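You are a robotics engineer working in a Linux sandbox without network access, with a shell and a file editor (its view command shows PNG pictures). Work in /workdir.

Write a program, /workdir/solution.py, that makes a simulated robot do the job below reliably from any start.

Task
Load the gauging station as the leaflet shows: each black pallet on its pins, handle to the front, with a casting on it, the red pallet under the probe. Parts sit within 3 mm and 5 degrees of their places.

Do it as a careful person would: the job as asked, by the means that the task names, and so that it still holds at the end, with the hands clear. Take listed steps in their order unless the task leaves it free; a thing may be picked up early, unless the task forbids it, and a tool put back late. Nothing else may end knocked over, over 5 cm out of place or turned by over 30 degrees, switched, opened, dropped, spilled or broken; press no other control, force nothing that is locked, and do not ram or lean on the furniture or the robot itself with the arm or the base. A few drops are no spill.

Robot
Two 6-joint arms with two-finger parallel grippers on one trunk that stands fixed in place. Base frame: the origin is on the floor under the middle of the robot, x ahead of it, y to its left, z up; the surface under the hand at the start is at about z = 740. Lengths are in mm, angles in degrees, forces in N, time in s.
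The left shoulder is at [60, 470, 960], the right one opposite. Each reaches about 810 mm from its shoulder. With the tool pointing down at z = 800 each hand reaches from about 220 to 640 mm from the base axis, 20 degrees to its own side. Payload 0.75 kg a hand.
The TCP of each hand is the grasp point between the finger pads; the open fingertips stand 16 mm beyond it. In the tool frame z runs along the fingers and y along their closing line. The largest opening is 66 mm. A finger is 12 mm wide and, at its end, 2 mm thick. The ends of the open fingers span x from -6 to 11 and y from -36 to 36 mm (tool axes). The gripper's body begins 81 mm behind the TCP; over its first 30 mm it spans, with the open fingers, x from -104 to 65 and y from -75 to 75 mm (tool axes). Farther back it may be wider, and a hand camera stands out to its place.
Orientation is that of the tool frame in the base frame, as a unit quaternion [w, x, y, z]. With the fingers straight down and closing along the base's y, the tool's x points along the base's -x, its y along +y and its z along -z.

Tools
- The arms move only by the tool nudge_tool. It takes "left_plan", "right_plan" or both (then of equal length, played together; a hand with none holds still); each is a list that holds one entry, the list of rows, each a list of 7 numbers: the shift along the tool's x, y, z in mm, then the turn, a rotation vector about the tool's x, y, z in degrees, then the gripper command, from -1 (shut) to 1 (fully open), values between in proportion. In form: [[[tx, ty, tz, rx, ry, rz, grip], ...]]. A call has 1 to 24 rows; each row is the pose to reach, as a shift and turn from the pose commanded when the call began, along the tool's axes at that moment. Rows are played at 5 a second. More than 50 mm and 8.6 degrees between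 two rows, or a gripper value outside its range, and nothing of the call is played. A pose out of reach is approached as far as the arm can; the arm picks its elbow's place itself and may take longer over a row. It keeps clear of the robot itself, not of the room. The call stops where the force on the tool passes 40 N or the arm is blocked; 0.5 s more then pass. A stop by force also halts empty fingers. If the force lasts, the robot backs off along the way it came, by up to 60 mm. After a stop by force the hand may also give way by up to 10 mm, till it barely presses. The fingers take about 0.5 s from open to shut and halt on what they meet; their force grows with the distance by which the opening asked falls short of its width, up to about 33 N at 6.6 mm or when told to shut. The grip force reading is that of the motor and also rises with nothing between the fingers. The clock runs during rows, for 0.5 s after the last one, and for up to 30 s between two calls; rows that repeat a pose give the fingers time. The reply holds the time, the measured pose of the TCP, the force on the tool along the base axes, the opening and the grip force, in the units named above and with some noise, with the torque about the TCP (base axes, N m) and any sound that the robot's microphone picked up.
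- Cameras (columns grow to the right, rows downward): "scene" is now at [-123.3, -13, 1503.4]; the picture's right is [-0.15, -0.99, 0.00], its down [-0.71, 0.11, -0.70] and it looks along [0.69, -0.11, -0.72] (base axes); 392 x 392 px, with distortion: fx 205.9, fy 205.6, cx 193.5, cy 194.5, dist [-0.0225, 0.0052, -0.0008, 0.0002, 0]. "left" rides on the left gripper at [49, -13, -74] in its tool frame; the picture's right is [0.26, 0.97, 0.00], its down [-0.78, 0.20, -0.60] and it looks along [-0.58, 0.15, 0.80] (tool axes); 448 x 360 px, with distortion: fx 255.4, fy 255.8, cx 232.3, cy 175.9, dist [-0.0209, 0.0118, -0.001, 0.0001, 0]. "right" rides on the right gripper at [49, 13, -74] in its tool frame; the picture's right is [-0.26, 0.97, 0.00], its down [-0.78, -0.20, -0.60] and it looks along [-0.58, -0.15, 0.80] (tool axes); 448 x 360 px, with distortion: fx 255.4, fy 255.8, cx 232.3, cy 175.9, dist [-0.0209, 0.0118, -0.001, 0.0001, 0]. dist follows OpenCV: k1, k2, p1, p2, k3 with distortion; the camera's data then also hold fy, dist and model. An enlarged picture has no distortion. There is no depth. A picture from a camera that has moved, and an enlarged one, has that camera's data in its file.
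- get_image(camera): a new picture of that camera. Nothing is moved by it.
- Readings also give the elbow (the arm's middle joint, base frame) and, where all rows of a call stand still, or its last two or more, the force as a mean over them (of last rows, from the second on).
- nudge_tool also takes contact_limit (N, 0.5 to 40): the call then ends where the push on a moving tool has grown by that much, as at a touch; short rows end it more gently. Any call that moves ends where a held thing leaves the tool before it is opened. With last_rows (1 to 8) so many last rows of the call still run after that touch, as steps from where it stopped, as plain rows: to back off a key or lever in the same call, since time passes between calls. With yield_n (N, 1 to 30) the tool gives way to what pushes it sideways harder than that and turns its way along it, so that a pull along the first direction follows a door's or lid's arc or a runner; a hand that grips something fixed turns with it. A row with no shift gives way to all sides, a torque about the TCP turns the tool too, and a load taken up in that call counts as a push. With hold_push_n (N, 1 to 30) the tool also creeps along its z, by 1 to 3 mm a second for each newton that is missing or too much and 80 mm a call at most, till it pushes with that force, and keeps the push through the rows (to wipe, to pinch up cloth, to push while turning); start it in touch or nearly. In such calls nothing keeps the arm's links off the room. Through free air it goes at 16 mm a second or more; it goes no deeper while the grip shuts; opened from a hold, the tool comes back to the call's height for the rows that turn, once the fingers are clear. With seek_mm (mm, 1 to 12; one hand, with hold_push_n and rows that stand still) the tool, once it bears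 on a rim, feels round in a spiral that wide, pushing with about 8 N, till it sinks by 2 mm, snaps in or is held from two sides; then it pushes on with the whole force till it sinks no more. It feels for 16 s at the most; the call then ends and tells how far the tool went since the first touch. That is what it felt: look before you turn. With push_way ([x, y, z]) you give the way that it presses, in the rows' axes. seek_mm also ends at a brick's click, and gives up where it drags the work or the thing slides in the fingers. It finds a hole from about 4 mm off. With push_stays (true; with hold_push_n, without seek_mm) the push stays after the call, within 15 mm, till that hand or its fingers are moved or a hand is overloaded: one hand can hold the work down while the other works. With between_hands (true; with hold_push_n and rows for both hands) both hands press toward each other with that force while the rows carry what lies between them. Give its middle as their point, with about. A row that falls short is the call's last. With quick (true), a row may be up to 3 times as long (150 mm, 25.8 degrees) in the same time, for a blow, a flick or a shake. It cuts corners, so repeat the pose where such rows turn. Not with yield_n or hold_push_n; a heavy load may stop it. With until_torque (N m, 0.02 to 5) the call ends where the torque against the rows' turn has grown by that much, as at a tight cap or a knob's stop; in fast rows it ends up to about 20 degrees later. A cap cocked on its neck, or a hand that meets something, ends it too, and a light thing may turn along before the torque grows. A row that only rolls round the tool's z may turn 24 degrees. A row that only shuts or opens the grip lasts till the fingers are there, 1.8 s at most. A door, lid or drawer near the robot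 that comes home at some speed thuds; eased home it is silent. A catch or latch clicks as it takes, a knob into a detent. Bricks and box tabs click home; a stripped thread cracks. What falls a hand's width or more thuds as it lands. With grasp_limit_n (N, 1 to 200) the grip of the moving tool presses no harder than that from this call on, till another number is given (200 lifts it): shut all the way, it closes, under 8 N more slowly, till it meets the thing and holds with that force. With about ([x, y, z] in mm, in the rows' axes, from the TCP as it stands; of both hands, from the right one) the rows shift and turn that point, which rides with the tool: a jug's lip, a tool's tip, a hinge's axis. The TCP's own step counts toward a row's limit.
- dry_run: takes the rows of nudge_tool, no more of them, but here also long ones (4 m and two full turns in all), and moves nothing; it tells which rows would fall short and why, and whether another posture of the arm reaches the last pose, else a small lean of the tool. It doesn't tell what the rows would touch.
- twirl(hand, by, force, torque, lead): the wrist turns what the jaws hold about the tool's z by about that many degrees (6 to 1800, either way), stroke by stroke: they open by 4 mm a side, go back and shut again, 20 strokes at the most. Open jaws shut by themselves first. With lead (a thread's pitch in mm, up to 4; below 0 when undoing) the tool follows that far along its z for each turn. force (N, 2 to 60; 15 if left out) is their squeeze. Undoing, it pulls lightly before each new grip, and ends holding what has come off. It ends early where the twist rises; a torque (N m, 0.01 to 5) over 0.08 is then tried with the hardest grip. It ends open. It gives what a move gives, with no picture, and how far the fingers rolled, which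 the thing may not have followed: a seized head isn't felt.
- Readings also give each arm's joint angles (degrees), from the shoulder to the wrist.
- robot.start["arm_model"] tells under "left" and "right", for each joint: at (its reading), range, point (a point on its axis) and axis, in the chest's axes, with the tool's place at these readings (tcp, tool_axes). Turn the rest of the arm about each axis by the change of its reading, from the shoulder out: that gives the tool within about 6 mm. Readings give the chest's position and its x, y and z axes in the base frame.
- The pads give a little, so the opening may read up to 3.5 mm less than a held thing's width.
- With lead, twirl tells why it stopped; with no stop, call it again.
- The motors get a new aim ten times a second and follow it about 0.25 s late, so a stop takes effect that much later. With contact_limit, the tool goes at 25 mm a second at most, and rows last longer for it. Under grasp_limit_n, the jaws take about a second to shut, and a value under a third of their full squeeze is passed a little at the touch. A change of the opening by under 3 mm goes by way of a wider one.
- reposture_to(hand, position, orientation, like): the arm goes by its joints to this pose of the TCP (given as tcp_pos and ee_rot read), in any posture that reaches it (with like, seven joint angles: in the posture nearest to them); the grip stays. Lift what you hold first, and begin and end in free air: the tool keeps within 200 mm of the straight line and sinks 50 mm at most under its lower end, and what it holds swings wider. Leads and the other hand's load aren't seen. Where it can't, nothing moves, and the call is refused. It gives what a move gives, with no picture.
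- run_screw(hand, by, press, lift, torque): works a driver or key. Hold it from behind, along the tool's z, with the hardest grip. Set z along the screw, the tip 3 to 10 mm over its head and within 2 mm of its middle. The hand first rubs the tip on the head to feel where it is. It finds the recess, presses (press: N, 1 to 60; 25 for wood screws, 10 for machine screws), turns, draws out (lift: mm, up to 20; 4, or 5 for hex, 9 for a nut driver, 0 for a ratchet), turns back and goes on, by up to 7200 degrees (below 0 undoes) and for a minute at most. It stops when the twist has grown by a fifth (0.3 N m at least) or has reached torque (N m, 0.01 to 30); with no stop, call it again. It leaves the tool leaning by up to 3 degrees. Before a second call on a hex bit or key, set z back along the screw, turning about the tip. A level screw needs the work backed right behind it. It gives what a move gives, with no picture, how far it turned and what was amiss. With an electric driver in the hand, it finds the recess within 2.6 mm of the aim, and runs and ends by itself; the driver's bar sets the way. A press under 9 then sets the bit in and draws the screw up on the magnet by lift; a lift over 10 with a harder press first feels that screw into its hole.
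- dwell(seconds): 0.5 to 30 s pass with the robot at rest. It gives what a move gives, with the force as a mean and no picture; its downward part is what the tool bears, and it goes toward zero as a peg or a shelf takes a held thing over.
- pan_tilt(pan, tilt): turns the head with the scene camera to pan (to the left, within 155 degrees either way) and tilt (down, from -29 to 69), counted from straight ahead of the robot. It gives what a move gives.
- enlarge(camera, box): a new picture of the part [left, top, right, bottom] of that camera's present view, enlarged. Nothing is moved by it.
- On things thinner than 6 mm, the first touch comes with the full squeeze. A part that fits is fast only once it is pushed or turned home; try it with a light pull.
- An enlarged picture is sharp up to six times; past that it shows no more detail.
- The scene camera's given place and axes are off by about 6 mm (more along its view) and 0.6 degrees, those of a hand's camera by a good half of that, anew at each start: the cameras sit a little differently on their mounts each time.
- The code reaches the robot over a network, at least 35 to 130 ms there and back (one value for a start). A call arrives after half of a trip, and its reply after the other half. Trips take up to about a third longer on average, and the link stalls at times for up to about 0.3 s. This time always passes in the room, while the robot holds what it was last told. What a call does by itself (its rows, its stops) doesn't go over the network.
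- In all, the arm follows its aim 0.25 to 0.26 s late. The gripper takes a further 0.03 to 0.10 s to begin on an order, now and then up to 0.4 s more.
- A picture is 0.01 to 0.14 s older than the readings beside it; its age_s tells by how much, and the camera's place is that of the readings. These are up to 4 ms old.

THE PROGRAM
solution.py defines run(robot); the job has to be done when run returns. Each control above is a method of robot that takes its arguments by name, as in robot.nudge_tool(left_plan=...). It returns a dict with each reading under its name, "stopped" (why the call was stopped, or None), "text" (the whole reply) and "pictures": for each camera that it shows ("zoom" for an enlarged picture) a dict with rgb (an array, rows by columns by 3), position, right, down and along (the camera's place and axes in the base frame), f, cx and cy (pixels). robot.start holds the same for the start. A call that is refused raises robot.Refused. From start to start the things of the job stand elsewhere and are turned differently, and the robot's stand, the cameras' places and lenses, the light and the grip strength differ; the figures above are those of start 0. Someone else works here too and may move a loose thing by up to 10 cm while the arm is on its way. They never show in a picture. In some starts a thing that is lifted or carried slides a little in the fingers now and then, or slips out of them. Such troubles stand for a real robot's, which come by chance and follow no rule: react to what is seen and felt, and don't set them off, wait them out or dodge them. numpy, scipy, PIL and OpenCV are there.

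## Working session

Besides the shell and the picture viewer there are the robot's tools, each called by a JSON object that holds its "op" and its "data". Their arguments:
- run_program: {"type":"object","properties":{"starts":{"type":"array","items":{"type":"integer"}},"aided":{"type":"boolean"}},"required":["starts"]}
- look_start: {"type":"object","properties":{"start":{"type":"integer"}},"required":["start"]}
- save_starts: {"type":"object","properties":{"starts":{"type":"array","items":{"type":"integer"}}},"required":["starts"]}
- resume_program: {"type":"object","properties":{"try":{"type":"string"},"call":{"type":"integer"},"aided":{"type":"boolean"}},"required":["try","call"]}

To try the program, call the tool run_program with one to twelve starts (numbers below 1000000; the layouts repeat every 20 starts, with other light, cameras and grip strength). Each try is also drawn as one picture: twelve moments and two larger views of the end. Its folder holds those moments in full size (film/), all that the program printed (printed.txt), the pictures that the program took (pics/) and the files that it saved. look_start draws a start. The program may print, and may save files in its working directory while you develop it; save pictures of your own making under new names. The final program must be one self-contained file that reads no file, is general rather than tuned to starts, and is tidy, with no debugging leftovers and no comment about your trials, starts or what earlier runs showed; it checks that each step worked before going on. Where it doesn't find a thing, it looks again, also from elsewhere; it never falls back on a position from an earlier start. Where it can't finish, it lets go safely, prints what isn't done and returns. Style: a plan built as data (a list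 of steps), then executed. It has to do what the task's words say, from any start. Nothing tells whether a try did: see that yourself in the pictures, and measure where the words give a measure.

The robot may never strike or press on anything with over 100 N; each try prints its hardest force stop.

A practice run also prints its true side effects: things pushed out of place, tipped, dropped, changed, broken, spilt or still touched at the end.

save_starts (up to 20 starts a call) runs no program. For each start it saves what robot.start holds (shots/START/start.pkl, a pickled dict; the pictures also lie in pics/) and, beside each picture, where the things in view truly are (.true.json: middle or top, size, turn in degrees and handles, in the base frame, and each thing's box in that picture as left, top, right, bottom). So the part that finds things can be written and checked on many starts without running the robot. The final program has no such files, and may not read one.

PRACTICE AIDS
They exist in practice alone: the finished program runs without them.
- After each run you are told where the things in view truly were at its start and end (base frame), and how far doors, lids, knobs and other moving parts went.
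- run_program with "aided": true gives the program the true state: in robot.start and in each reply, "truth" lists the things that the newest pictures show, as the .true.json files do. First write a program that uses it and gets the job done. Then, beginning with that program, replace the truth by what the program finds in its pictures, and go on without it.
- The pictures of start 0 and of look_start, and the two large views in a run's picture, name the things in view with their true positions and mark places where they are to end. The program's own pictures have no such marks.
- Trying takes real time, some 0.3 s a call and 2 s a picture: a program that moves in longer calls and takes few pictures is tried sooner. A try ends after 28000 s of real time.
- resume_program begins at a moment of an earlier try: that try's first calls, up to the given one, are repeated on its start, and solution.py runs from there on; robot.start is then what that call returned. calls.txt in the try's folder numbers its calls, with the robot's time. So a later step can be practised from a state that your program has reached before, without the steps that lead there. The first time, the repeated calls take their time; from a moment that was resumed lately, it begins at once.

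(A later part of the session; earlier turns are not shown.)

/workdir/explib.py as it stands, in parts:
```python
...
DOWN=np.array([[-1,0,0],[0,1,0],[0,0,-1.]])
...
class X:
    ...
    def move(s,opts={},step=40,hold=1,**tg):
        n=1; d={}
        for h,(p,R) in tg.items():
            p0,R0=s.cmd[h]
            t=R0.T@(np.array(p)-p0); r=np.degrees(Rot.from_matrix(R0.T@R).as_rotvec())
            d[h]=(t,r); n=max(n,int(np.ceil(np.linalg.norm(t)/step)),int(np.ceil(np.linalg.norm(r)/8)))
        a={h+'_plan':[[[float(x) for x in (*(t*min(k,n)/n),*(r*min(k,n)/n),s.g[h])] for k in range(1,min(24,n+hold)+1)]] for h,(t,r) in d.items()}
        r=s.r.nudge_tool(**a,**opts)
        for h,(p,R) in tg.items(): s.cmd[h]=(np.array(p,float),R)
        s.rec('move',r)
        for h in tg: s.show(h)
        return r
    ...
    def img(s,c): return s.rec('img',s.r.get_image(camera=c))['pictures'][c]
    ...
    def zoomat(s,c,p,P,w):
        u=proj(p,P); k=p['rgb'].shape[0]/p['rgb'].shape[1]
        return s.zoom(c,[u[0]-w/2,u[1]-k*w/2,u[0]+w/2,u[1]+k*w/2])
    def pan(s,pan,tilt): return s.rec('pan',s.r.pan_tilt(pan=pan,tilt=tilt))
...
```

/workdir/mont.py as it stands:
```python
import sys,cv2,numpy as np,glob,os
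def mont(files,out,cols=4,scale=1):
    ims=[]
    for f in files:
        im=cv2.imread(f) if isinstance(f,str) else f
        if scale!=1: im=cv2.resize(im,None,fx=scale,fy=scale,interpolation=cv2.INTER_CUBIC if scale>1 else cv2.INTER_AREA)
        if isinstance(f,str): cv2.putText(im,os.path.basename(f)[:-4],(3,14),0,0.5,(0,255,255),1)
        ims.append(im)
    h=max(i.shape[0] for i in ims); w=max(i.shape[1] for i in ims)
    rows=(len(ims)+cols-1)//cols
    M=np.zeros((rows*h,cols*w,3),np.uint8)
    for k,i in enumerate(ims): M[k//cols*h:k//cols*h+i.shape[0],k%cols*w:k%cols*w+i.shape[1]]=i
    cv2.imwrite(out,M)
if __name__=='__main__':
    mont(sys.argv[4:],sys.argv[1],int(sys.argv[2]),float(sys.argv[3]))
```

View /workdir/view/m.png

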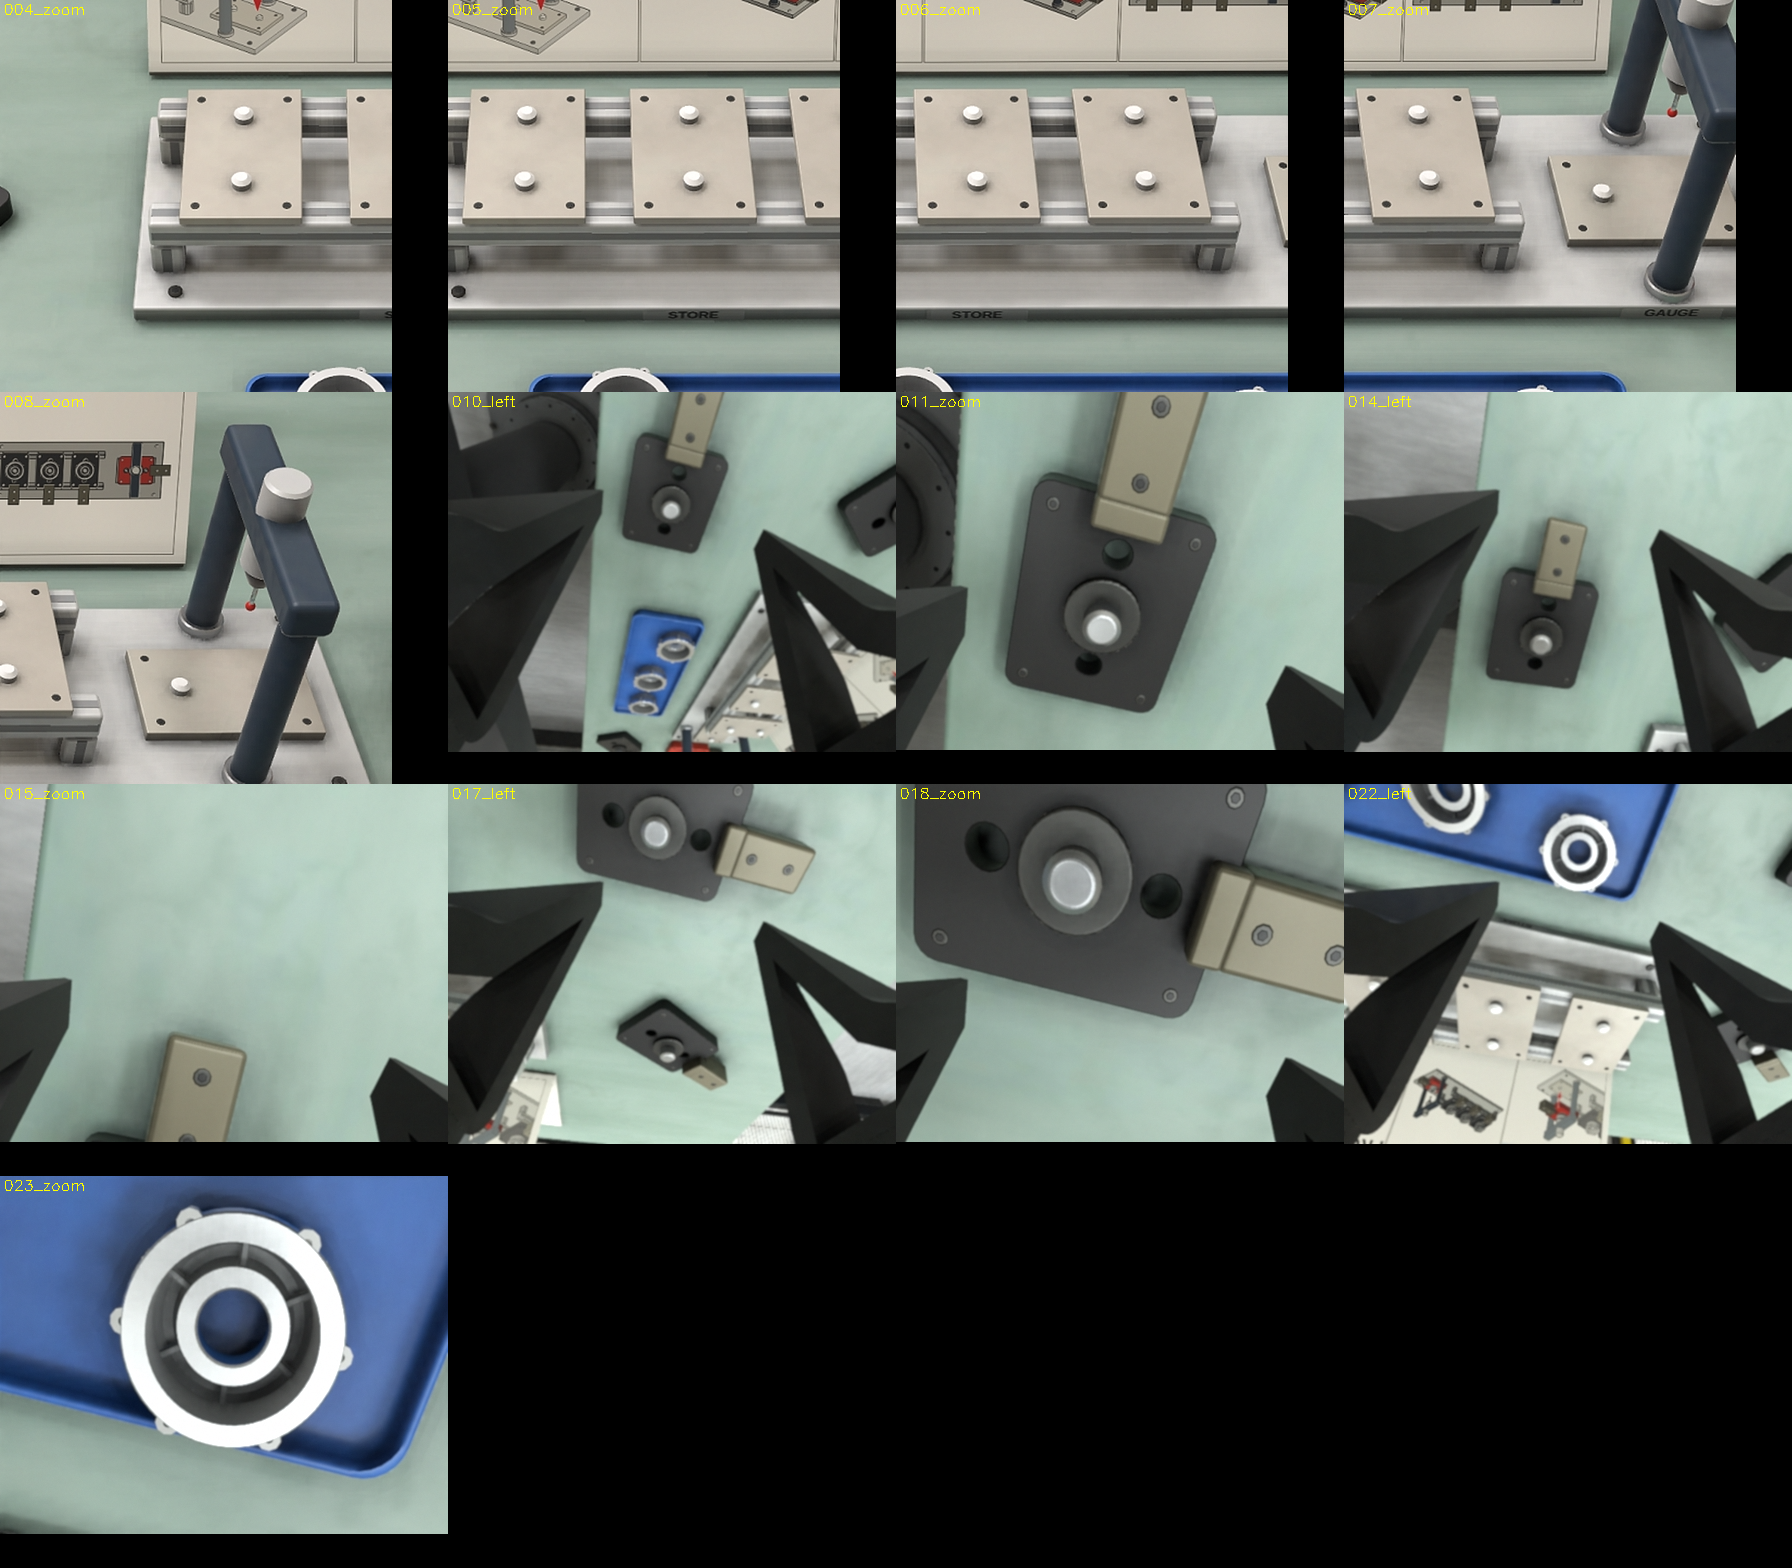

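```bash
cd /workdir/runs/004_start0/pics; python3 ../../../mont.py ../../../view/m.png 4 1 026* 2>/dev/null; python3 ../../../mont.py ../../../view/m.png 4 1 026*png 029*png 035*png 036*png 040*png 041*png 043*png 045*png 046*png 048*png 050*png 051*png
```

```text
(no output)
```

View /workdir/view/m.png

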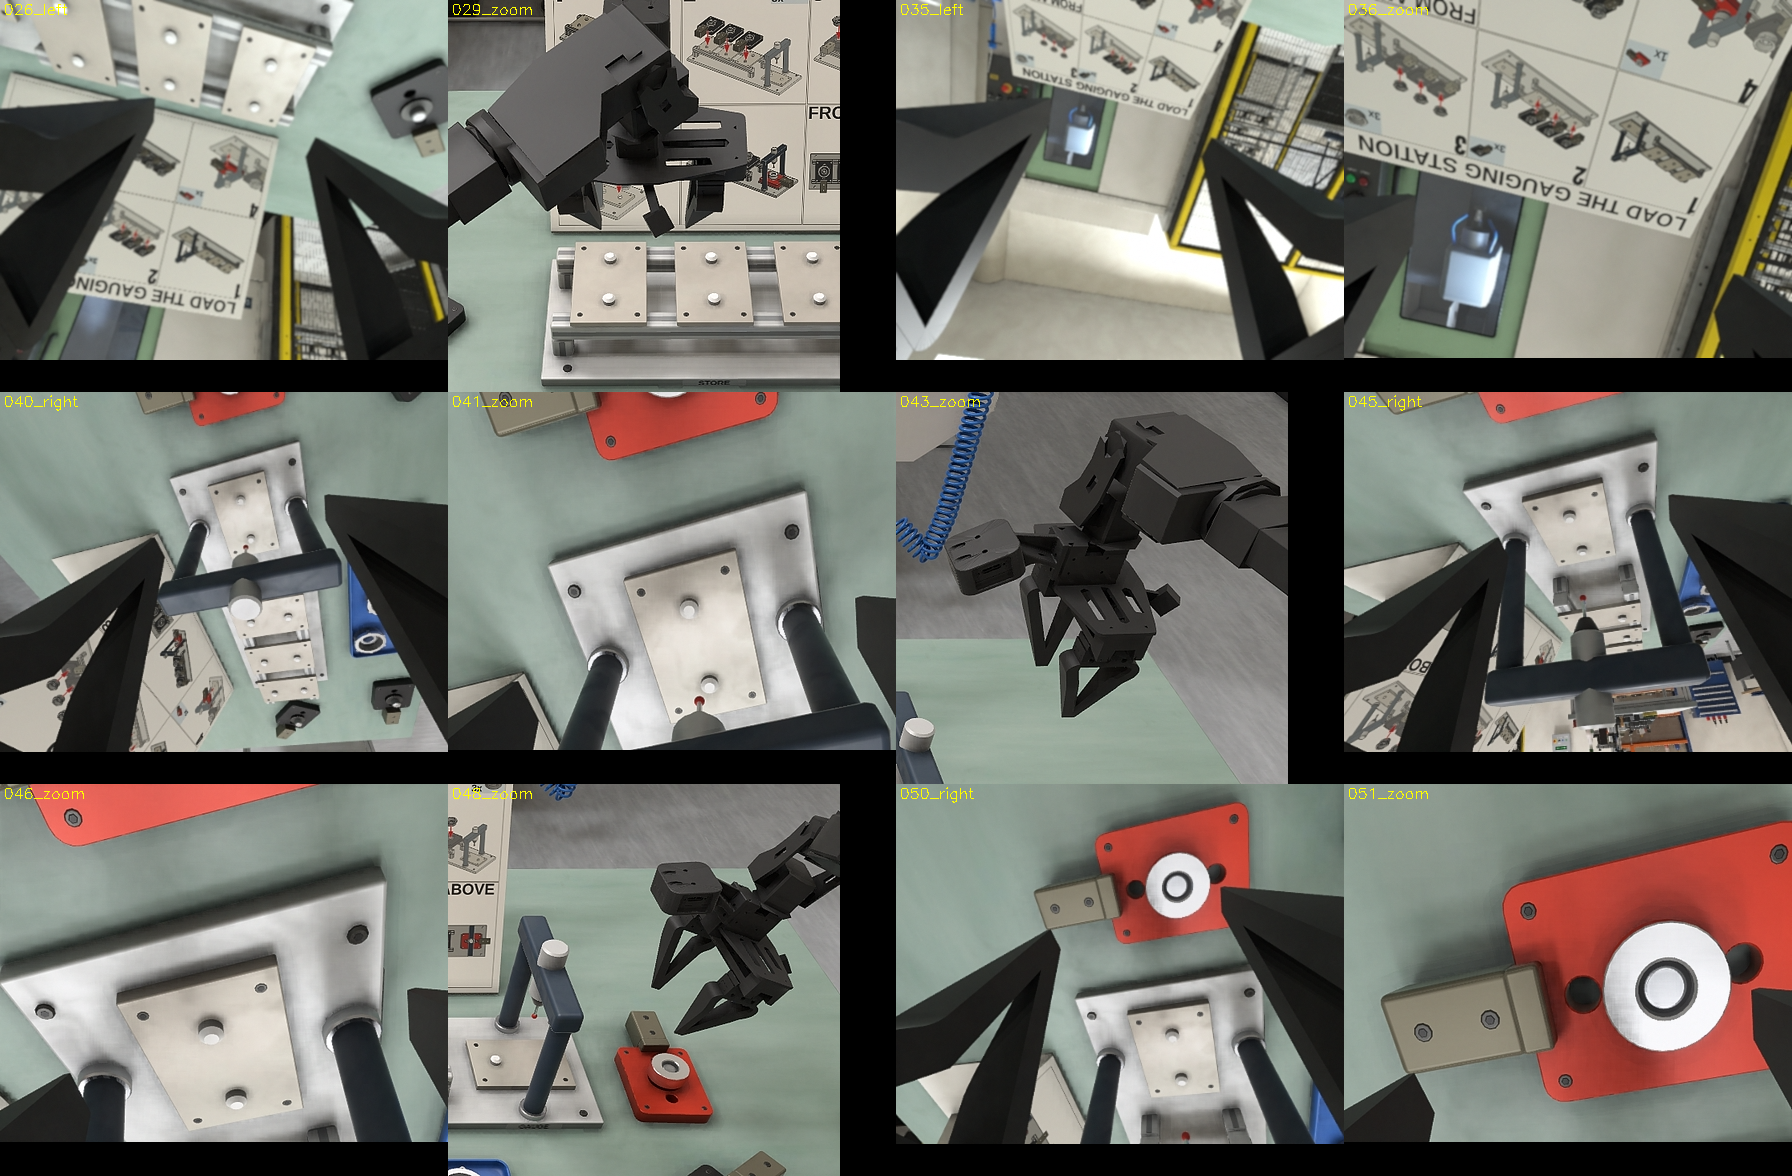

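```bash
cd /workdir; cat > kin0.py <<'EOF'
import pickle,numpy as np
from scipy.spatial.transform import Rotation as Rot
np.set_printoptions(precision=2,suppress=True,linewidth=200)
for s in (0,1,2):
  st=pickle.load(open(f'shots/{s}/start.pkl','rb'))
  for h in ('left','right'):
    m=st['arm_model'][h]
    P=np.array(m['point']+[m['tcp']]); A=np.array(m['axis']); T=np.array(m['tool_axes']).T
    for j in range(6,-1,-1):
        if j==2: continue
        R=Rot.from_rotvec(-A[j]*np.radians(m['at'][j])).as_matrix()
        P[j+1:]=(P[j+1:]-P[j])@R.T+P[j]; A[j+1:]=A[j+1:]@R.T; T=R@T
    print(h,P.round(1).tolist(),A.round(2).tolist(),T.round(3).tolist())
EOF
python3 kin0.py
cat > dev.py <<'EOF'
import json,cv2,numpy as np,glob,pickle
from scipy.spatial.transform import Rotation as Rot
from mont import mont
np.set_printoptions(precision=2,suppress=True,linewidth=200)
def load(path):
    if not path.endswith('.png'): path=glob.glob(path+'*.png')[0]
    p=json.load(open(path[:-4]+'.json'))
    for k in ('position','right','down','along','dist'):
        if k in p: p[k]=np.array(p[k],float)
    p['rgb']=cv2.imread(path)[...,::-1].copy()
    return p
def proj(p,P):
    d=np.asarray(P,float)-p['position']; z=d@p['along']
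    x=d@p['right']/z; y=d@p['down']/z
    if 'dist' in p:
        k1,k2,p1,p2,k3=p['dist']; r=x*x+y*y; g=1+r*(k1+r*(k2+r*k3))
        x,y=x*g+2*p1*x*y+p2*(r+2*x*x),y*g+p1*(r+2*y*y)+2*p2*x*y
    return np.stack([p['cx']+p['f']*x,p['cy']+p.get('fy',p['f'])*y],-1)
def hit(p,u,v,z):
    d=p['along']+p['right']*(u-p['cx'])/p['f']+p['down']*(v-p['cy'])/p.get('fy',p['f'])
    return p['position']+d*(z-p['position'][2])/d[2]
EOF
python3 -c "
from dev import *
D='runs/004_start0/pics/'
def H(n,pts,z):
    p=load(D+n)
    print(n,z,[hit(p,u,v,z)[:2].round(1).tolist() for u,v in pts])
H('004',[(134,319),(134,309),(152,118)],740)
H('004',[(134,309),(152,118),(175,292)],750)
H('004',[(181,218),(302,218),(302,90),(189,90),(195,205),(287,205),(287,99),(201,99)],790)
H('005',[(15,218),(137,218),(186,218),(308,218),(201,205),(293,205)],790)
H('008',[(146,346),(325,346),(127,260),(161,330),(307,330),(144,266)],756)
H('008',[(200,232),(247,385)],752)
"

```

```text
left [[60.0, 470.0, -48.1], [60.0, 470.0, 0.0], [60.0, 470.0, 0.0], [119.6, 470.0, 300.0], [119.5, 470.0, 500.0], [119.6, 470.0, 600.0], [119.7, 470.0, 704.7], [119.6, 470.0, 799.7]] [[0.0, 0.0, -1.0], [0.0, 1.0, 0.0], [0.0, 0.0, 0.0], [0.0, 1.0, -0.0], [0.0, -0.0, -1.0], [0.0, 1.0, -0.0], [0.0, -0.0, -1.0]] [[1.0, 0.001, -0.001], [-0.001, 1.0, 0.0], [0.001, -0.0, 1.0]]
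right [[60.0, -470.0, -48.0], [60.0, -470.0, 0.0], [60.0, -470.0, 0.0], [119.6, -470.0, 300.0], [119.6, -470.0, 500.0], [119.6, -470.0, 600.0], [119.6, -470.0, 704.7], [119.5, -470.0, 799.7]] [[0.0, 0.0, 1.0], [0.0, 1.0, 0.0], [0.0, 0.0, 0.0], [0.0, 1.0, 0.0], [0.0, 0.0, 1.0], [0.0, 1.0, 0.0], [0.0, -0.0, 1.0]] [[1.0, -0.001, -0.001], [0.001, 1.0, -0.0], [0.001, -0.0, 1.0]]
left [[60.0, 470.0, -48.0], [60.0, 470.0, 0.0], [60.0, 470.0, 0.0], [119.6, 470.1, 299.9], [119.5, 470.0, 499.9], [119.5, 470.0, 600.0], [119.5, 470.0, 704.8], [119.5, 470.0, 799.8]] [[0.0, 0.0, -1.0], [0.0, 1.0, 0.0], [0.0, 0.0, 0.0], [0.0, 1.0, 0.0], [-0.0, -0.0, -1.0], [0.0, 1.0, -0.0], [-0.0, 0.0, -1.0]] [[1.0, 0.001, -0.001], [-0.001, 1.0, -0.0], [0.001, 0.0, 1.0]]
right [[60.0, -470.0, -48.1], [60.0, -470.0, 0.0], [60.0, -470.0, 0.0], [119.6, -470.0, 300.0], [119.5, -470.0, 500.0], [119.6, -470.0, 600.0], [119.6, -470.0, 704.7], [119.6, -470.0, 799.7]] [[0.0, 0.0, 1.0], [0.0, 1.0, 0.0], [0.0, 0.0, 0.0], [0.0, 1.0, -0.0], [-0.0, -0.0, 1.0], [0.0, 1.0, 0.0], [0.0, -0.0, 1.0]] [[1.0, -0.001, -0.001], [0.001, 1.0, -0.0], [0.001, 0.0, 1.0]]
left [[60.0, 470.0, -48.0], [60.0, 470.0, 0.0], [60.0, 470.0, 0.0], [119.6, 470.0, 300.0], [119.6, 470.0, 500.0], [119.6, 469.9, 599.9], [119.5, 470.0, 704.7], [119.4, 469.9, 799.7]] [[0.0, 0.0, -1.0], [-0.0, 1.0, 0.0], [0.0, 0.0, 0.0], [-0.0, 1.0, -0.0], [-0.0, 0.0, -1.0], [-0.0, 1.0, 0.0], [0.0, 0.0, -1.0]] [[1.0, 0.001, -0.001], [-0.001, 1.0, -0.0], [0.001, 0.0, 1.0]]
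right [[60.0, -470.0, -48.1], [60.0, -470.0, 0.0], [60.0, -470.0, 0.0], [119.5, -470.0, 300.0], [119.5, -470.0, 500.0], [119.4, -470.0, 600.0], [119.5, -470.0, 704.8], [119.4, -470.0, 799.8]] [[0.0, 0.0, 1.0], [0.0, 1.0, 0.0], [0.0, 0.0, 0.0], [0.0, 1.0, 0.0], [-0.0, 0.0, 1.0], [-0.0, 1.0, -0.0], [0.0, 0.0, 1.0]] [[1.0, -0.001, -0.001], [0.001, 1.0, 0.0], [0.001, -0.0, 1.0]]
004 740 [[476.4, 100.7], [484.0, 101.3], [647.3, 101.2]]
004 750 [[476.1, 99.9], [637.2, 99.9], [489.0, 76.3]]
004 790 [[512.8, 71.8], [512.9, -0.0], [622.5, -0.0], [622.5, 72.5], [523.2, 64.0], [523.2, 9.0], [614.2, 9.6], [614.2, 64.5]]
005 790 [[512.9, 72.4], [513.0, 0.2], [513.0, -28.8], [513.0, -101.0], [523.3, -37.9], [523.3, -92.8]]
008 756 [[521.4, -254.2], [521.4, -363.9], [594.3, -255.2], [534.4, -265.8], [534.4, -356.2], [589.0, -265.2]]
008 752 [[623.7, -309.2], [493.9, -310.8]]
```

```bash
cd /workdir; cat > t2.py <<'EOF'
def run(robot):
    x=X(robot)
    x.move(left=([300,480,1100],DOWN),right=([300,-480,1100],DOWN))
    x.pan(0,50)
    p=x.img('scene')
    for X_ in (600,330):
        for y in (350,-30,-410): x.zoomat('scene',p,[X_,y,760],98 if X_>500 else 112)
    x.zoomat('scene',p,[450,-30,760],280)
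EOF
cat explib.py t2.py | sed 's/for h in tg: s.show(h)/pass/' > solution.py
```

```text
(no output)
```

{"op": "run_program", "data": {"starts": [1,3,4,10], "aided": true}}

```text
start 1: the program ran to its end; ended at 6 s after 10 calls; force stops 0; side effects: none; picture: runs/005_start1/film.png
truly, at the start (base frame, mm): small pallet middle [253.0, 131.0, 757.0], turned -163.0 degrees; small casting middle [268.0, -90.0, 754.0], turned -71.0 degrees; small pallet middle [423.0, 218.0, 757.0], turned 152.0 degrees; small casting middle [268.0, -185.0, 754.0], turned -54.0 degrees; small pallet middle [246.0, -444.0, 757.0], turned 1.0 degrees; small casting middle [276.0, -280.0, 754.0], turned -37.0 degrees; small master pallet middle [442.0, -527.0, 759.0], turned 63.0 degrees; casting tray middle [268.0, -185.0, 747.0], turned -88.0 degrees; leaflet middle [681.0, 61.0, 873.0], turned -81.0 degrees
truly, at the end (base frame, mm): small pallet middle [253.0, 131.0, 757.0], turned -163.0 degrees; small casting middle [268.0, -90.0, 754.0], turned -71.0 degrees; small pallet middle [423.0, 218.0, 757.0], turned 152.0 degrees; small casting middle [268.0, -185.0, 754.0], turned -54.0 degrees; small pallet middle [246.0, -444.0, 757.0], turned 1.0 degrees; small casting middle [276.0, -280.0, 754.0], turned -37.0 degrees; small master pallet middle [442.0, -527.0, 759.0], turned 63.0 degrees

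start 3: the program ran to its end; ended at 6 s after 10 calls; force stops 0; side effects: none; picture: runs/005_start3/film.png
truly, at the start (base frame, mm): small pallet middle [250.0, 403.0, 757.0], turned -175.0 degrees; small casting middle [294.0, 145.0, 754.0], turned -81.0 degrees; small pallet middle [412.0, 429.0, 757.0], turned 179.0 degrees; small casting middle [277.0, 52.0, 754.0], turned -64.0 degrees; small pallet middle [255.0, -198.0, 757.0], turned 10.0 degrees; small casting middle [256.0, -52.0, 754.0], turned -89.0 degrees; small master pallet middle [410.0, -321.0, 759.0], turned -67.0 degrees; casting tray middle [277.0, 52.0, 747.0], turned -98.0 degrees
truly, at the end (base frame, mm): small pallet middle [250.0, 403.0, 757.0], turned -175.0 degrees; small casting middle [294.0, 145.0, 754.0], turned -81.0 degrees; small pallet middle [412.0, 429.0, 757.0], turned 179.0 degrees; small casting middle [277.0, 52.0, 754.0], turned -64.0 degrees; small pallet middle [255.0, -198.0, 757.0], turned 10.0 degrees; small casting middle [256.0, -52.0, 754.0], turned -89.0 degrees; small master pallet middle [410.0, -321.0, 759.0], turned -67.0 degrees

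start 4: the program ran to its end; ended at 4 s after 10 calls; force stops 0; side effects: none; picture: runs/005_start4/film.png
truly, at the start (base frame, mm): small pallet middle [273.0, 176.0, 757.0], turned 177.0 degrees; small casting middle [255.0, -106.0, 754.0], turned -66.0 degrees; small pallet middle [402.0, 198.0, 757.0], turned 175.0 degrees; small casting middle [263.0, -201.0, 754.0], turned -49.0 degrees; small pallet middle [321.0, -493.0, 757.0], turned -6.0 degrees; small casting middle [279.0, -295.0, 754.0], turned -32.0 degrees; small master pallet middle [521.0, -512.0, 759.0], turned -127.0 degrees; casting tray middle [263.0, -201.0, 747.0], turned -83.0 degrees
truly, at the end (base frame, mm): small pallet middle [273.0, 176.0, 757.0], turned 177.0 degrees; small casting middle [255.0, -106.0, 754.0], turned -66.0 degrees; small pallet middle [402.0, 198.0, 757.0], turned 175.0 degrees; small casting middle [263.0, -201.0, 754.0], turned -49.0 degrees; small pallet middle [321.0, -493.0, 757.0], turned -6.0 degrees; small casting middle [279.0, -295.0, 754.0], turned -32.0 degrees; small master pallet middle [521.0, -512.0, 759.0], turned -127.0 degrees

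start 10: the program ran to its end; ended at 5 s after 10 calls; force stops 0; side effects: none; picture: runs/005_start10/film.png
truly, at the start (base frame, mm): small pallet middle [417.0, 384.0, 757.0], turned 178.0 degrees; small casting middle [457.0, 227.0, 754.0], turned -87.0 degrees; small pallet middle [609.0, 417.0, 757.0], turned 160.0 degrees; small casting middle [430.0, 135.0, 754.0], turned -70.0 degrees; small pallet middle [425.0, -260.0, 757.0], turned -4.0 degrees; small casting middle [411.0, 42.0, 754.0], turned -53.0 degrees; small master pallet middle [591.0, -332.0, 759.0], turned 85.0 degrees; casting tray middle [430.0, 135.0, 747.0], turned -104.0 degrees
truly, at the end (base frame, mm): small pallet middle [417.0, 384.0, 757.0], turned 178.0 degrees; small casting middle [457.0, 227.0, 754.0], turned -87.0 degrees; small pallet middle [609.0, 417.0, 757.0], turned 160.0 degrees; small casting middle [430.0, 135.0, 754.0], turned -70.0 degrees; small pallet middle [425.0, -260.0, 757.0], turned -4.0 degrees; small casting middle [411.0, 42.0, 754.0], turned -53.0 degrees; small master pallet middle [591.0, -332.0, 759.0], turned 85.0 degrees
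```

{"op": "run_program", "data": {"starts": [0,2,5,6,7,8,9,11], "aided": true}}

```text
start 0: the program ran to its end; ended at 5 s after 10 calls; force stops 0; side effects: none; picture: runs/006_start0/film.png
truly, at the start (base frame, mm): small pallet middle [343.0, 215.0, 757.0], turned 179.0 degrees; small casting middle [399.0, -23.0, 754.0], turned -115.0 degrees; small pallet middle [577.0, 264.0, 757.0], turned 145.0 degrees; small casting middle [380.0, -119.0, 754.0], turned -56.0 degrees; small pallet middle [376.0, -473.0, 757.0], turned 34.0 degrees; small casting middle [383.0, -214.0, 754.0], turned -39.0 degrees; small master pallet middle [560.0, -468.0, 759.0], turned 88.0 degrees; casting tray middle [380.0, -119.0, 747.0], turned -90.0 degrees
truly, at the end (base frame, mm): small pallet middle [343.0, 215.0, 757.0], turned 179.0 degrees; small casting middle [399.0, -23.0, 754.0], turned -115.0 degrees; small pallet middle [577.0, 264.0, 757.0], turned 145.0 degrees; small casting middle [380.0, -119.0, 754.0], turned -56.0 degrees; small pallet middle [376.0, -473.0, 757.0], turned 34.0 degrees; small casting middle [383.0, -214.0, 754.0], turned -39.0 degrees; small master pallet middle [560.0, -468.0, 759.0], turned 88.0 degrees

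start 2: the program ran to its end; ended at 5 s after 10 calls; force stops 0; side effects: none; picture: runs/006_start2/film.png
truly, at the start (base frame, mm): small pallet middle [321.0, 175.0, 757.0], turned 177.0 degrees; small casting middle [325.0, -50.0, 754.0], turned -148.0 degrees; small pallet middle [510.0, 210.0, 757.0], turned 176.0 degrees; small casting middle [329.0, -160.0, 754.0], turned -52.0 degrees; small pallet middle [360.0, -468.0, 757.0], turned 29.0 degrees; small casting middle [340.0, -254.0, 754.0], turned -35.0 degrees; small master pallet middle [607.0, -471.0, 759.0], turned 80.0 degrees; casting tray middle [329.0, -160.0, 747.0], turned -86.0 degrees
truly, at the end (base frame, mm): small pallet middle [321.0, 175.0, 757.0], turned 177.0 degrees; small casting middle [325.0, -50.0, 754.0], turned -148.0 degrees; small pallet middle [510.0, 210.0, 757.0], turned 176.0 degrees; small casting middle [329.0, -160.0, 754.0], turned -52.0 degrees; small pallet middle [360.0, -468.0, 757.0], turned 29.0 degrees; small casting middle [340.0, -254.0, 754.0], turned -35.0 degrees; small master pallet middle [607.0, -471.0, 759.0], turned 80.0 degrees

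start 5: the program ran to its end; ended at 4 s after 10 calls; force stops 0; side effects: none; picture: runs/006_start5/film.png
truly, at the start (base frame, mm): small pallet middle [283.0, 367.0, 757.0], turned -178.0 degrees; small casting middle [284.0, 151.0, 754.0], turned -77.0 degrees; small pallet middle [493.0, 352.0, 757.0], turned 175.0 degrees; small casting middle [289.0, 52.0, 754.0], turned 7.0 degrees; small pallet middle [320.0, -332.0, 757.0], turned 19.0 degrees; small casting middle [262.0, -55.0, 754.0], turned -117.0 degrees; small master pallet middle [497.0, -340.0, 759.0], turned -92.0 degrees; casting tray middle [273.0, 57.0, 747.0], turned -94.0 degrees
truly, at the end (base frame, mm): small pallet middle [283.0, 367.0, 757.0], turned -178.0 degrees; small casting middle [284.0, 151.0, 754.0], turned -77.0 degrees; small pallet middle [493.0, 352.0, 757.0], turned 175.0 degrees; small casting middle [289.0, 52.0, 754.0], turned 7.0 degrees; small pallet middle [320.0, -332.0, 757.0], turned 19.0 degrees; small casting middle [262.0, -55.0, 754.0], turned -117.0 degrees; small master pallet middle [497.0, -340.0, 759.0], turned -92.0 degrees

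start 6: the program ran to its end; ended at 5 s after 10 calls; force stops 0; side effects: none; picture: runs/006_start6/film.png
truly, at the start (base frame, mm): small pallet middle [353.0, 290.0, 757.0], turned -167.0 degrees; small casting middle [404.0, 54.0, 754.0], turned -77.0 degrees; small pallet middle [518.0, 412.0, 757.0], turned 163.0 degrees; small casting middle [394.0, -41.0, 754.0], turned -60.0 degrees; small pallet middle [363.0, -331.0, 757.0], turned 19.0 degrees; small casting middle [391.0, -136.0, 754.0], turned -43.0 degrees; small master pallet middle [528.0, -348.0, 759.0], turned -11.0 degrees; casting tray middle [394.0, -41.0, 747.0], turned -94.0 degrees
truly, at the end (base frame, mm): small pallet middle [353.0, 290.0, 757.0], turned -167.0 degrees; small casting middle [404.0, 54.0, 754.0], turned -77.0 degrees; small pallet middle [518.0, 412.0, 757.0], turned 163.0 degrees; small casting middle [394.0, -41.0, 754.0], turned -60.0 degrees; small pallet middle [363.0, -331.0, 757.0], turned 19.0 degrees; small casting middle [391.0, -136.0, 754.0], turned -43.0 degrees; small master pallet middle [528.0, -348.0, 759.0], turned -11.0 degrees

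start 7: the program ran to its end; ended at 5 s after 10 calls; force stops 0; side effects: none; picture: runs/006_start7/film.png
truly, at the start (base frame, mm): small pallet middle [249.0, 173.0, 757.0], turned -171.0 degrees; small casting middle [275.0, -26.0, 754.0], turned -68.0 degrees; small pallet middle [439.0, 296.0, 757.0], turned 159.0 degrees; small casting middle [279.0, -121.0, 754.0], turned -51.0 degrees; small pallet middle [281.0, -370.0, 757.0], turned -2.0 degrees; small casting middle [292.0, -215.0, 754.0], turned -34.0 degrees; small master pallet middle [450.0, -431.0, 759.0], turned -113.0 degrees; casting tray middle [279.0, -121.0, 747.0], turned -85.0 degrees; leaflet middle [703.0, 69.0, 873.0], turned -100.0 degrees
truly, at the end (base frame, mm): small pallet middle [249.0, 173.0, 757.0], turned -171.0 degrees; small casting middle [275.0, -26.0, 754.0], turned -68.0 degrees; small pallet middle [439.0, 296.0, 757.0], turned 159.0 degrees; small casting middle [279.0, -121.0, 754.0], turned -51.0 degrees; small pallet middle [281.0, -370.0, 757.0], turned -2.0 degrees; small casting middle [292.0, -215.0, 754.0], turned -34.0 degrees; small master pallet middle [450.0, -431.0, 759.0], turned -113.0 degrees

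start 8: the program ran to its end; ended at 5 s after 10 calls; force stops 0; side effects: none; picture: runs/006_start8/film.png
truly, at the start (base frame, mm): small pallet middle [367.0, 331.0, 757.0], turned -175.0 degrees; small casting middle [364.0, -33.0, 754.0], turned -62.0 degrees; small pallet middle [596.0, 321.0, 757.0], turned -3.0 degrees; small casting middle [378.0, -127.0, 754.0], turned -45.0 degrees; small pallet middle [368.0, -405.0, 757.0], turned -13.0 degrees; small casting middle [401.0, -220.0, 754.0], turned -28.0 degrees; small master pallet middle [507.0, -445.0, 759.0], turned 18.0 degrees; casting tray middle [378.0, -127.0, 747.0], turned -79.0 degrees
truly, at the end (base frame, mm): small pallet middle [367.0, 331.0, 757.0], turned -175.0 degrees; small casting middle [364.0, -33.0, 754.0], turned -62.0 degrees; small pallet middle [596.0, 321.0, 757.0], turned -3.0 degrees; small casting middle [378.0, -127.0, 754.0], turned -45.0 degrees; small pallet middle [368.0, -405.0, 757.0], turned -13.0 degrees; small casting middle [401.0, -220.0, 754.0], turned -28.0 degrees; small master pallet middle [507.0, -445.0, 759.0], turned 18.0 degrees

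start 9: the program ran to its end; ended at 5 s after 10 calls; force stops 0; side effects: none; picture: runs/006_start9/film.png
truly, at the start (base frame, mm): small pallet middle [259.0, 307.0, 757.0], turned 178.0 degrees; small casting middle [274.0, 12.0, 754.0], turned -69.0 degrees; small pallet middle [473.0, 335.0, 757.0], turned 180.0 degrees; small casting middle [294.0, -73.0, 754.0], turned -9.0 degrees; small pallet middle [294.0, -344.0, 757.0], turned 29.0 degrees; small casting middle [287.0, -177.0, 754.0], turned -35.0 degrees; small master pallet middle [521.0, -386.0, 759.0], turned -96.0 degrees; casting tray middle [276.0, -83.0, 747.0], turned -86.0 degrees
truly, at the end (base frame, mm): small pallet middle [259.0, 307.0, 757.0], turned 178.0 degrees; small casting middle [274.0, 12.0, 754.0], turned -69.0 degrees; small pallet middle [473.0, 335.0, 757.0], turned 180.0 degrees; small casting middle [294.0, -73.0, 754.0], turned -9.0 degrees; small pallet middle [294.0, -344.0, 757.0], turned 29.0 degrees; small casting middle [287.0, -177.0, 754.0], turned -35.0 degrees; small master pallet middle [521.0, -386.0, 759.0], turned -96.0 degrees

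start 11: the program ran to its end; ended at 5 s after 10 calls; force stops 0; side effects: none; picture: runs/006_start11/film.png
truly, at the start (base frame, mm): small pallet middle [252.0, 345.0, 757.0], turned 173.0 degrees; small casting middle [272.0, 145.0, 754.0], turned -69.0 degrees; small pallet middle [444.0, 413.0, 757.0], turned 86.0 degrees; small casting middle [292.0, 47.0, 754.0], turned 27.0 degrees; small pallet middle [299.0, -212.0, 757.0], turned 28.0 degrees; small casting middle [283.0, -45.0, 754.0], turned -35.0 degrees; small master pallet middle [471.0, -317.0, 759.0], turned 152.0 degrees; casting tray middle [273.0, 50.0, 747.0], turned -86.0 degrees; leaflet middle [693.0, 208.0, 873.0], turned -74.0 degrees
truly, at the end (base frame, mm): small pallet middle [252.0, 345.0, 757.0], turned 173.0 degrees; small casting middle [272.0, 145.0, 754.0], turned -69.0 degrees; small pallet middle [444.0, 413.0, 757.0], turned 86.0 degrees; small casting middle [292.0, 47.0, 754.0], turned 27.0 degrees; small pallet middle [299.0, -212.0, 757.0], turned 28.0 degrees; small casting middle [283.0, -45.0, 754.0], turned -35.0 degrees; small master pallet middle [471.0, -317.0, 759.0], turned 152.0 degrees
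```

{"op": "run_program", "data": {"starts": [12,13,14,15,16,17,18,19], "aided": true}}

```text
start 12: the program ran to its end; ended at 5 s after 10 calls; force stops 0; side effects: none; picture: runs/007_start12/film.png
truly, at the start (base frame, mm): small pallet middle [278.0, 259.0, 757.0], turned -173.0 degrees; small casting middle [308.0, -25.0, 754.0], turned -71.0 degrees; small pallet middle [440.0, 308.0, 757.0], turned -17.0 degrees; small casting middle [281.0, -132.0, 754.0], turned -64.0 degrees; small pallet middle [247.0, -407.0, 757.0], turned 0.0 degrees; small casting middle [271.0, -226.0, 754.0], turned -47.0 degrees; small master pallet middle [452.0, -388.0, 759.0], turned 50.0 degrees; casting tray middle [281.0, -132.0, 747.0], turned -98.0 degrees
truly, at the end (base frame, mm): small pallet middle [278.0, 259.0, 757.0], turned -173.0 degrees; small casting middle [308.0, -25.0, 754.0], turned -71.0 degrees; small pallet middle [440.0, 308.0, 757.0], turned -17.0 degrees; small casting middle [281.0, -132.0, 754.0], turned -64.0 degrees; small pallet middle [247.0, -407.0, 757.0], turned 0.0 degrees; small casting middle [271.0, -226.0, 754.0], turned -47.0 degrees; small master pallet middle [452.0, -388.0, 759.0], turned 50.0 degrees

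start 13: the program ran to its end; ended at 5 s after 10 calls; force stops 0; side effects: none; picture: runs/007_start13/film.png
truly, at the start (base frame, mm): small pallet middle [264.0, 312.0, 757.0], turned -161.0 degrees; small casting middle [272.0, 76.0, 754.0], turned -69.0 degrees; small pallet middle [409.0, 340.0, 757.0], turned 13.0 degrees; small casting middle [275.0, -19.0, 754.0], turned -52.0 degrees; small pallet middle [279.0, -334.0, 757.0], turned 10.0 degrees; small casting middle [286.0, -113.0, 754.0], turned -35.0 degrees; small master pallet middle [448.0, -413.0, 759.0], turned -106.0 degrees; casting tray middle [275.0, -19.0, 747.0], turned -86.0 degrees
truly, at the end (base frame, mm): small pallet middle [264.0, 312.0, 757.0], turned -161.0 degrees; small casting middle [272.0, 76.0, 754.0], turned -69.0 degrees; small pallet middle [409.0, 340.0, 757.0], turned 13.0 degrees; small casting middle [275.0, -19.0, 754.0], turned -52.0 degrees; small pallet middle [279.0, -334.0, 757.0], turned 10.0 degrees; small casting middle [286.0, -113.0, 754.0], turned -35.0 degrees; small master pallet middle [448.0, -413.0, 759.0], turned -106.0 degrees

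start 14: the program ran to its end; ended at 5 s after 10 calls; force stops 0; side effects: none; picture: runs/007_start14/film.png
truly, at the start (base frame, mm): small pallet middle [371.0, 272.0, 757.0], turned -174.0 degrees; small casting middle [395.0, -30.0, 754.0], turned -74.0 degrees; small pallet middle [562.0, 264.0, 757.0], turned 160.0 degrees; small casting middle [389.0, -125.0, 754.0], turned -57.0 degrees; small pallet middle [368.0, -417.0, 757.0], turned 4.0 degrees; small casting middle [394.0, -229.0, 754.0], turned 56.0 degrees; small master pallet middle [540.0, -451.0, 759.0], turned -122.0 degrees; casting tray middle [389.0, -125.0, 747.0], turned -91.0 degrees
truly, at the end (base frame, mm): small pallet middle [371.0, 272.0, 757.0], turned -174.0 degrees; small casting middle [395.0, -30.0, 754.0], turned -74.0 degrees; small pallet middle [562.0, 264.0, 757.0], turned 160.0 degrees; small casting middle [389.0, -125.0, 754.0], turned -57.0 degrees; small pallet middle [368.0, -417.0, 757.0], turned 4.0 degrees; small casting middle [394.0, -229.0, 754.0], turned 56.0 degrees; small master pallet middle [540.0, -451.0, 759.0], turned -122.0 degrees

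start 15: the program ran to its end; ended at 5 s after 10 calls; force stops 0; side effects: none; picture: runs/007_start15/film.png
truly, at the start (base frame, mm): small pallet middle [368.0, 434.0, 757.0], turned -176.0 degrees; small casting middle [365.0, 220.0, 754.0], turned -75.0 degrees; small pallet middle [510.0, 415.0, 757.0], turned 154.0 degrees; small casting middle [358.0, 125.0, 754.0], turned -58.0 degrees; small pallet middle [373.0, -244.0, 757.0], turned -10.0 degrees; small casting middle [358.0, 30.0, 754.0], turned -41.0 degrees; small master pallet middle [570.0, -311.0, 759.0], turned 149.0 degrees; casting tray middle [358.0, 125.0, 747.0], turned -92.0 degrees
truly, at the end (base frame, mm): small pallet middle [368.0, 434.0, 757.0], turned -176.0 degrees; small casting middle [365.0, 220.0, 754.0], turned -75.0 degrees; small pallet middle [510.0, 415.0, 757.0], turned 154.0 degrees; small casting middle [358.0, 125.0, 754.0], turned -58.0 degrees; small pallet middle [373.0, -244.0, 757.0], turned -10.0 degrees; small casting middle [358.0, 30.0, 754.0], turned -41.0 degrees; small master pallet middle [570.0, -311.0, 759.0], turned 149.0 degrees

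start 16: the program ran to its end; ended at 5 s after 10 calls; force stops 0; side effects: none; picture: runs/007_start16/film.png
truly, at the start (base frame, mm): small pallet middle [246.0, 151.0, 757.0], turned -176.0 degrees; small casting middle [291.0, -28.0, 754.0], turned -79.0 degrees; small pallet middle [468.0, 291.0, 757.0], turned 17.0 degrees; small casting middle [277.0, -122.0, 754.0], turned -62.0 degrees; small pallet middle [346.0, -456.0, 757.0], turned -14.0 degrees; small casting middle [271.0, -216.0, 754.0], turned -45.0 degrees; small master pallet middle [542.0, -478.0, 759.0], turned 166.0 degrees; casting tray middle [277.0, -122.0, 747.0], turned -96.0 degrees
truly, at the end (base frame, mm): small pallet middle [246.0, 151.0, 757.0], turned -176.0 degrees; small casting middle [291.0, -28.0, 754.0], turned -79.0 degrees; small pallet middle [468.0, 291.0, 757.0], turned 17.0 degrees; small casting middle [277.0, -122.0, 754.0], turned -62.0 degrees; small pallet middle [346.0, -456.0, 757.0], turned -14.0 degrees; small casting middle [271.0, -216.0, 754.0], turned -45.0 degrees; small master pallet middle [542.0, -478.0, 759.0], turned 166.0 degrees

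start 17: the program ran to its end; ended at 5 s after 10 calls; force stops 0; side effects: none; picture: runs/007_start17/film.png
truly, at the start (base frame, mm): small pallet middle [395.0, 351.0, 757.0], turned -174.0 degrees; small casting middle [395.0, 18.0, 754.0], turned -74.0 degrees; small pallet middle [600.0, 382.0, 757.0], turned 179.0 degrees; small casting middle [408.0, -75.0, 754.0], turned 152.0 degrees; small pallet middle [414.0, -337.0, 757.0], turned 13.0 degrees; small casting middle [393.0, -172.0, 754.0], turned -40.0 degrees; small master pallet middle [579.0, -338.0, 759.0], turned -74.0 degrees; casting tray middle [390.0, -77.0, 747.0], turned -91.0 degrees
truly, at the end (base frame, mm): small pallet middle [395.0, 351.0, 757.0], turned -174.0 degrees; small casting middle [395.0, 18.0, 754.0], turned -74.0 degrees; small pallet middle [600.0, 382.0, 757.0], turned 179.0 degrees; small casting middle [408.0, -75.0, 754.0], turned 152.0 degrees; small pallet middle [414.0, -337.0, 757.0], turned 13.0 degrees; small casting middle [393.0, -172.0, 754.0], turned -40.0 degrees; small master pallet middle [579.0, -338.0, 759.0], turned -74.0 degrees

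start 18: the program ran to its end; ended at 5 s after 10 calls; force stops 0; side effects: none; picture: runs/007_start18/film.png
truly, at the start (base frame, mm): small pallet middle [304.0, 273.0, 757.0], turned -177.0 degrees; small casting middle [355.0, 17.0, 754.0], turned -78.0 degrees; small pallet middle [520.0, 259.0, 757.0], turned 174.0 degrees; small casting middle [343.0, -77.0, 754.0], turned -61.0 degrees; small pallet middle [308.0, -385.0, 757.0], turned -2.0 degrees; small casting middle [328.0, -158.0, 754.0], turned 78.0 degrees; small master pallet middle [428.0, -442.0, 759.0], turned -174.0 degrees; casting tray middle [343.0, -77.0, 747.0], turned -95.0 degrees
truly, at the end (base frame, mm): small pallet middle [304.0, 273.0, 757.0], turned -177.0 degrees; small casting middle [355.0, 17.0, 754.0], turned -78.0 degrees; small pallet middle [520.0, 259.0, 757.0], turned 174.0 degrees; small casting middle [343.0, -77.0, 754.0], turned -61.0 degrees; small pallet middle [308.0, -385.0, 757.0], turned -2.0 degrees; small casting middle [328.0, -158.0, 754.0], turned 78.0 degrees; small master pallet middle [428.0, -442.0, 759.0], turned -174.0 degrees

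start 19: the program ran to its end; ended at 4 s after 10 calls; force stops 0; side effects: none; picture: runs/007_start19/film.png
truly, at the start (base frame, mm): small pallet middle [368.0, 232.0, 757.0], turned -169.0 degrees; small casting middle [359.0, -11.0, 754.0], turned -76.0 degrees; small pallet middle [582.0, 332.0, 757.0], turned 152.0 degrees; small casting middle [349.0, -106.0, 754.0], turned -59.0 degrees; small pallet middle [411.0, -383.0, 757.0], turned 16.0 degrees; small casting middle [347.0, -201.0, 754.0], turned -42.0 degrees; small master pallet middle [593.0, -390.0, 759.0], turned -71.0 degrees; casting tray middle [349.0, -106.0, 747.0], turned -93.0 degrees
truly, at the end (base frame, mm): small pallet middle [368.0, 232.0, 757.0], turned -169.0 degrees; small casting middle [359.0, -11.0, 754.0], turned -76.0 degrees; small pallet middle [582.0, 332.0, 757.0], turned 152.0 degrees; small casting middle [349.0, -106.0, 754.0], turned -59.0 degrees; small pallet middle [411.0, -383.0, 757.0], turned 16.0 degrees; small casting middle [347.0, -201.0, 754.0], turned -42.0 degrees; small master pallet middle [593.0, -390.0, 759.0], turned -71.0 degrees
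```

```bash
cd /workdir; mkdir -p survey; for d in runs/00[567]_start*; do s=${d##*start}; ln -sfn ../$d survey/$s; done; python3 -c "
from dev import *
ims=[]
for s in range(20):
    p=load(f'survey/{s}/pics/010')
    xs,ys=np.meshgrid(np.linspace(850,150,220),np.linspace(620,-660,400),indexing='ij')
    u=proj(p,np.stack([xs,ys,0*xs+755],-1)).astype(np.float32)
    im=cv2.remap(p['rgb'][...,::-1],u[...,0],u[...,1],cv2.INTER_CUBIC).copy()
    cv2.line(im,(194,0),(194,220),(0,0,255),1)
    cv2.putText(im,str(s),(5,20),0,0.7,(0,255,255),2); ims.append(im)
mont(ims,'view/m.png',4)
"
```

```text
(no output)
```

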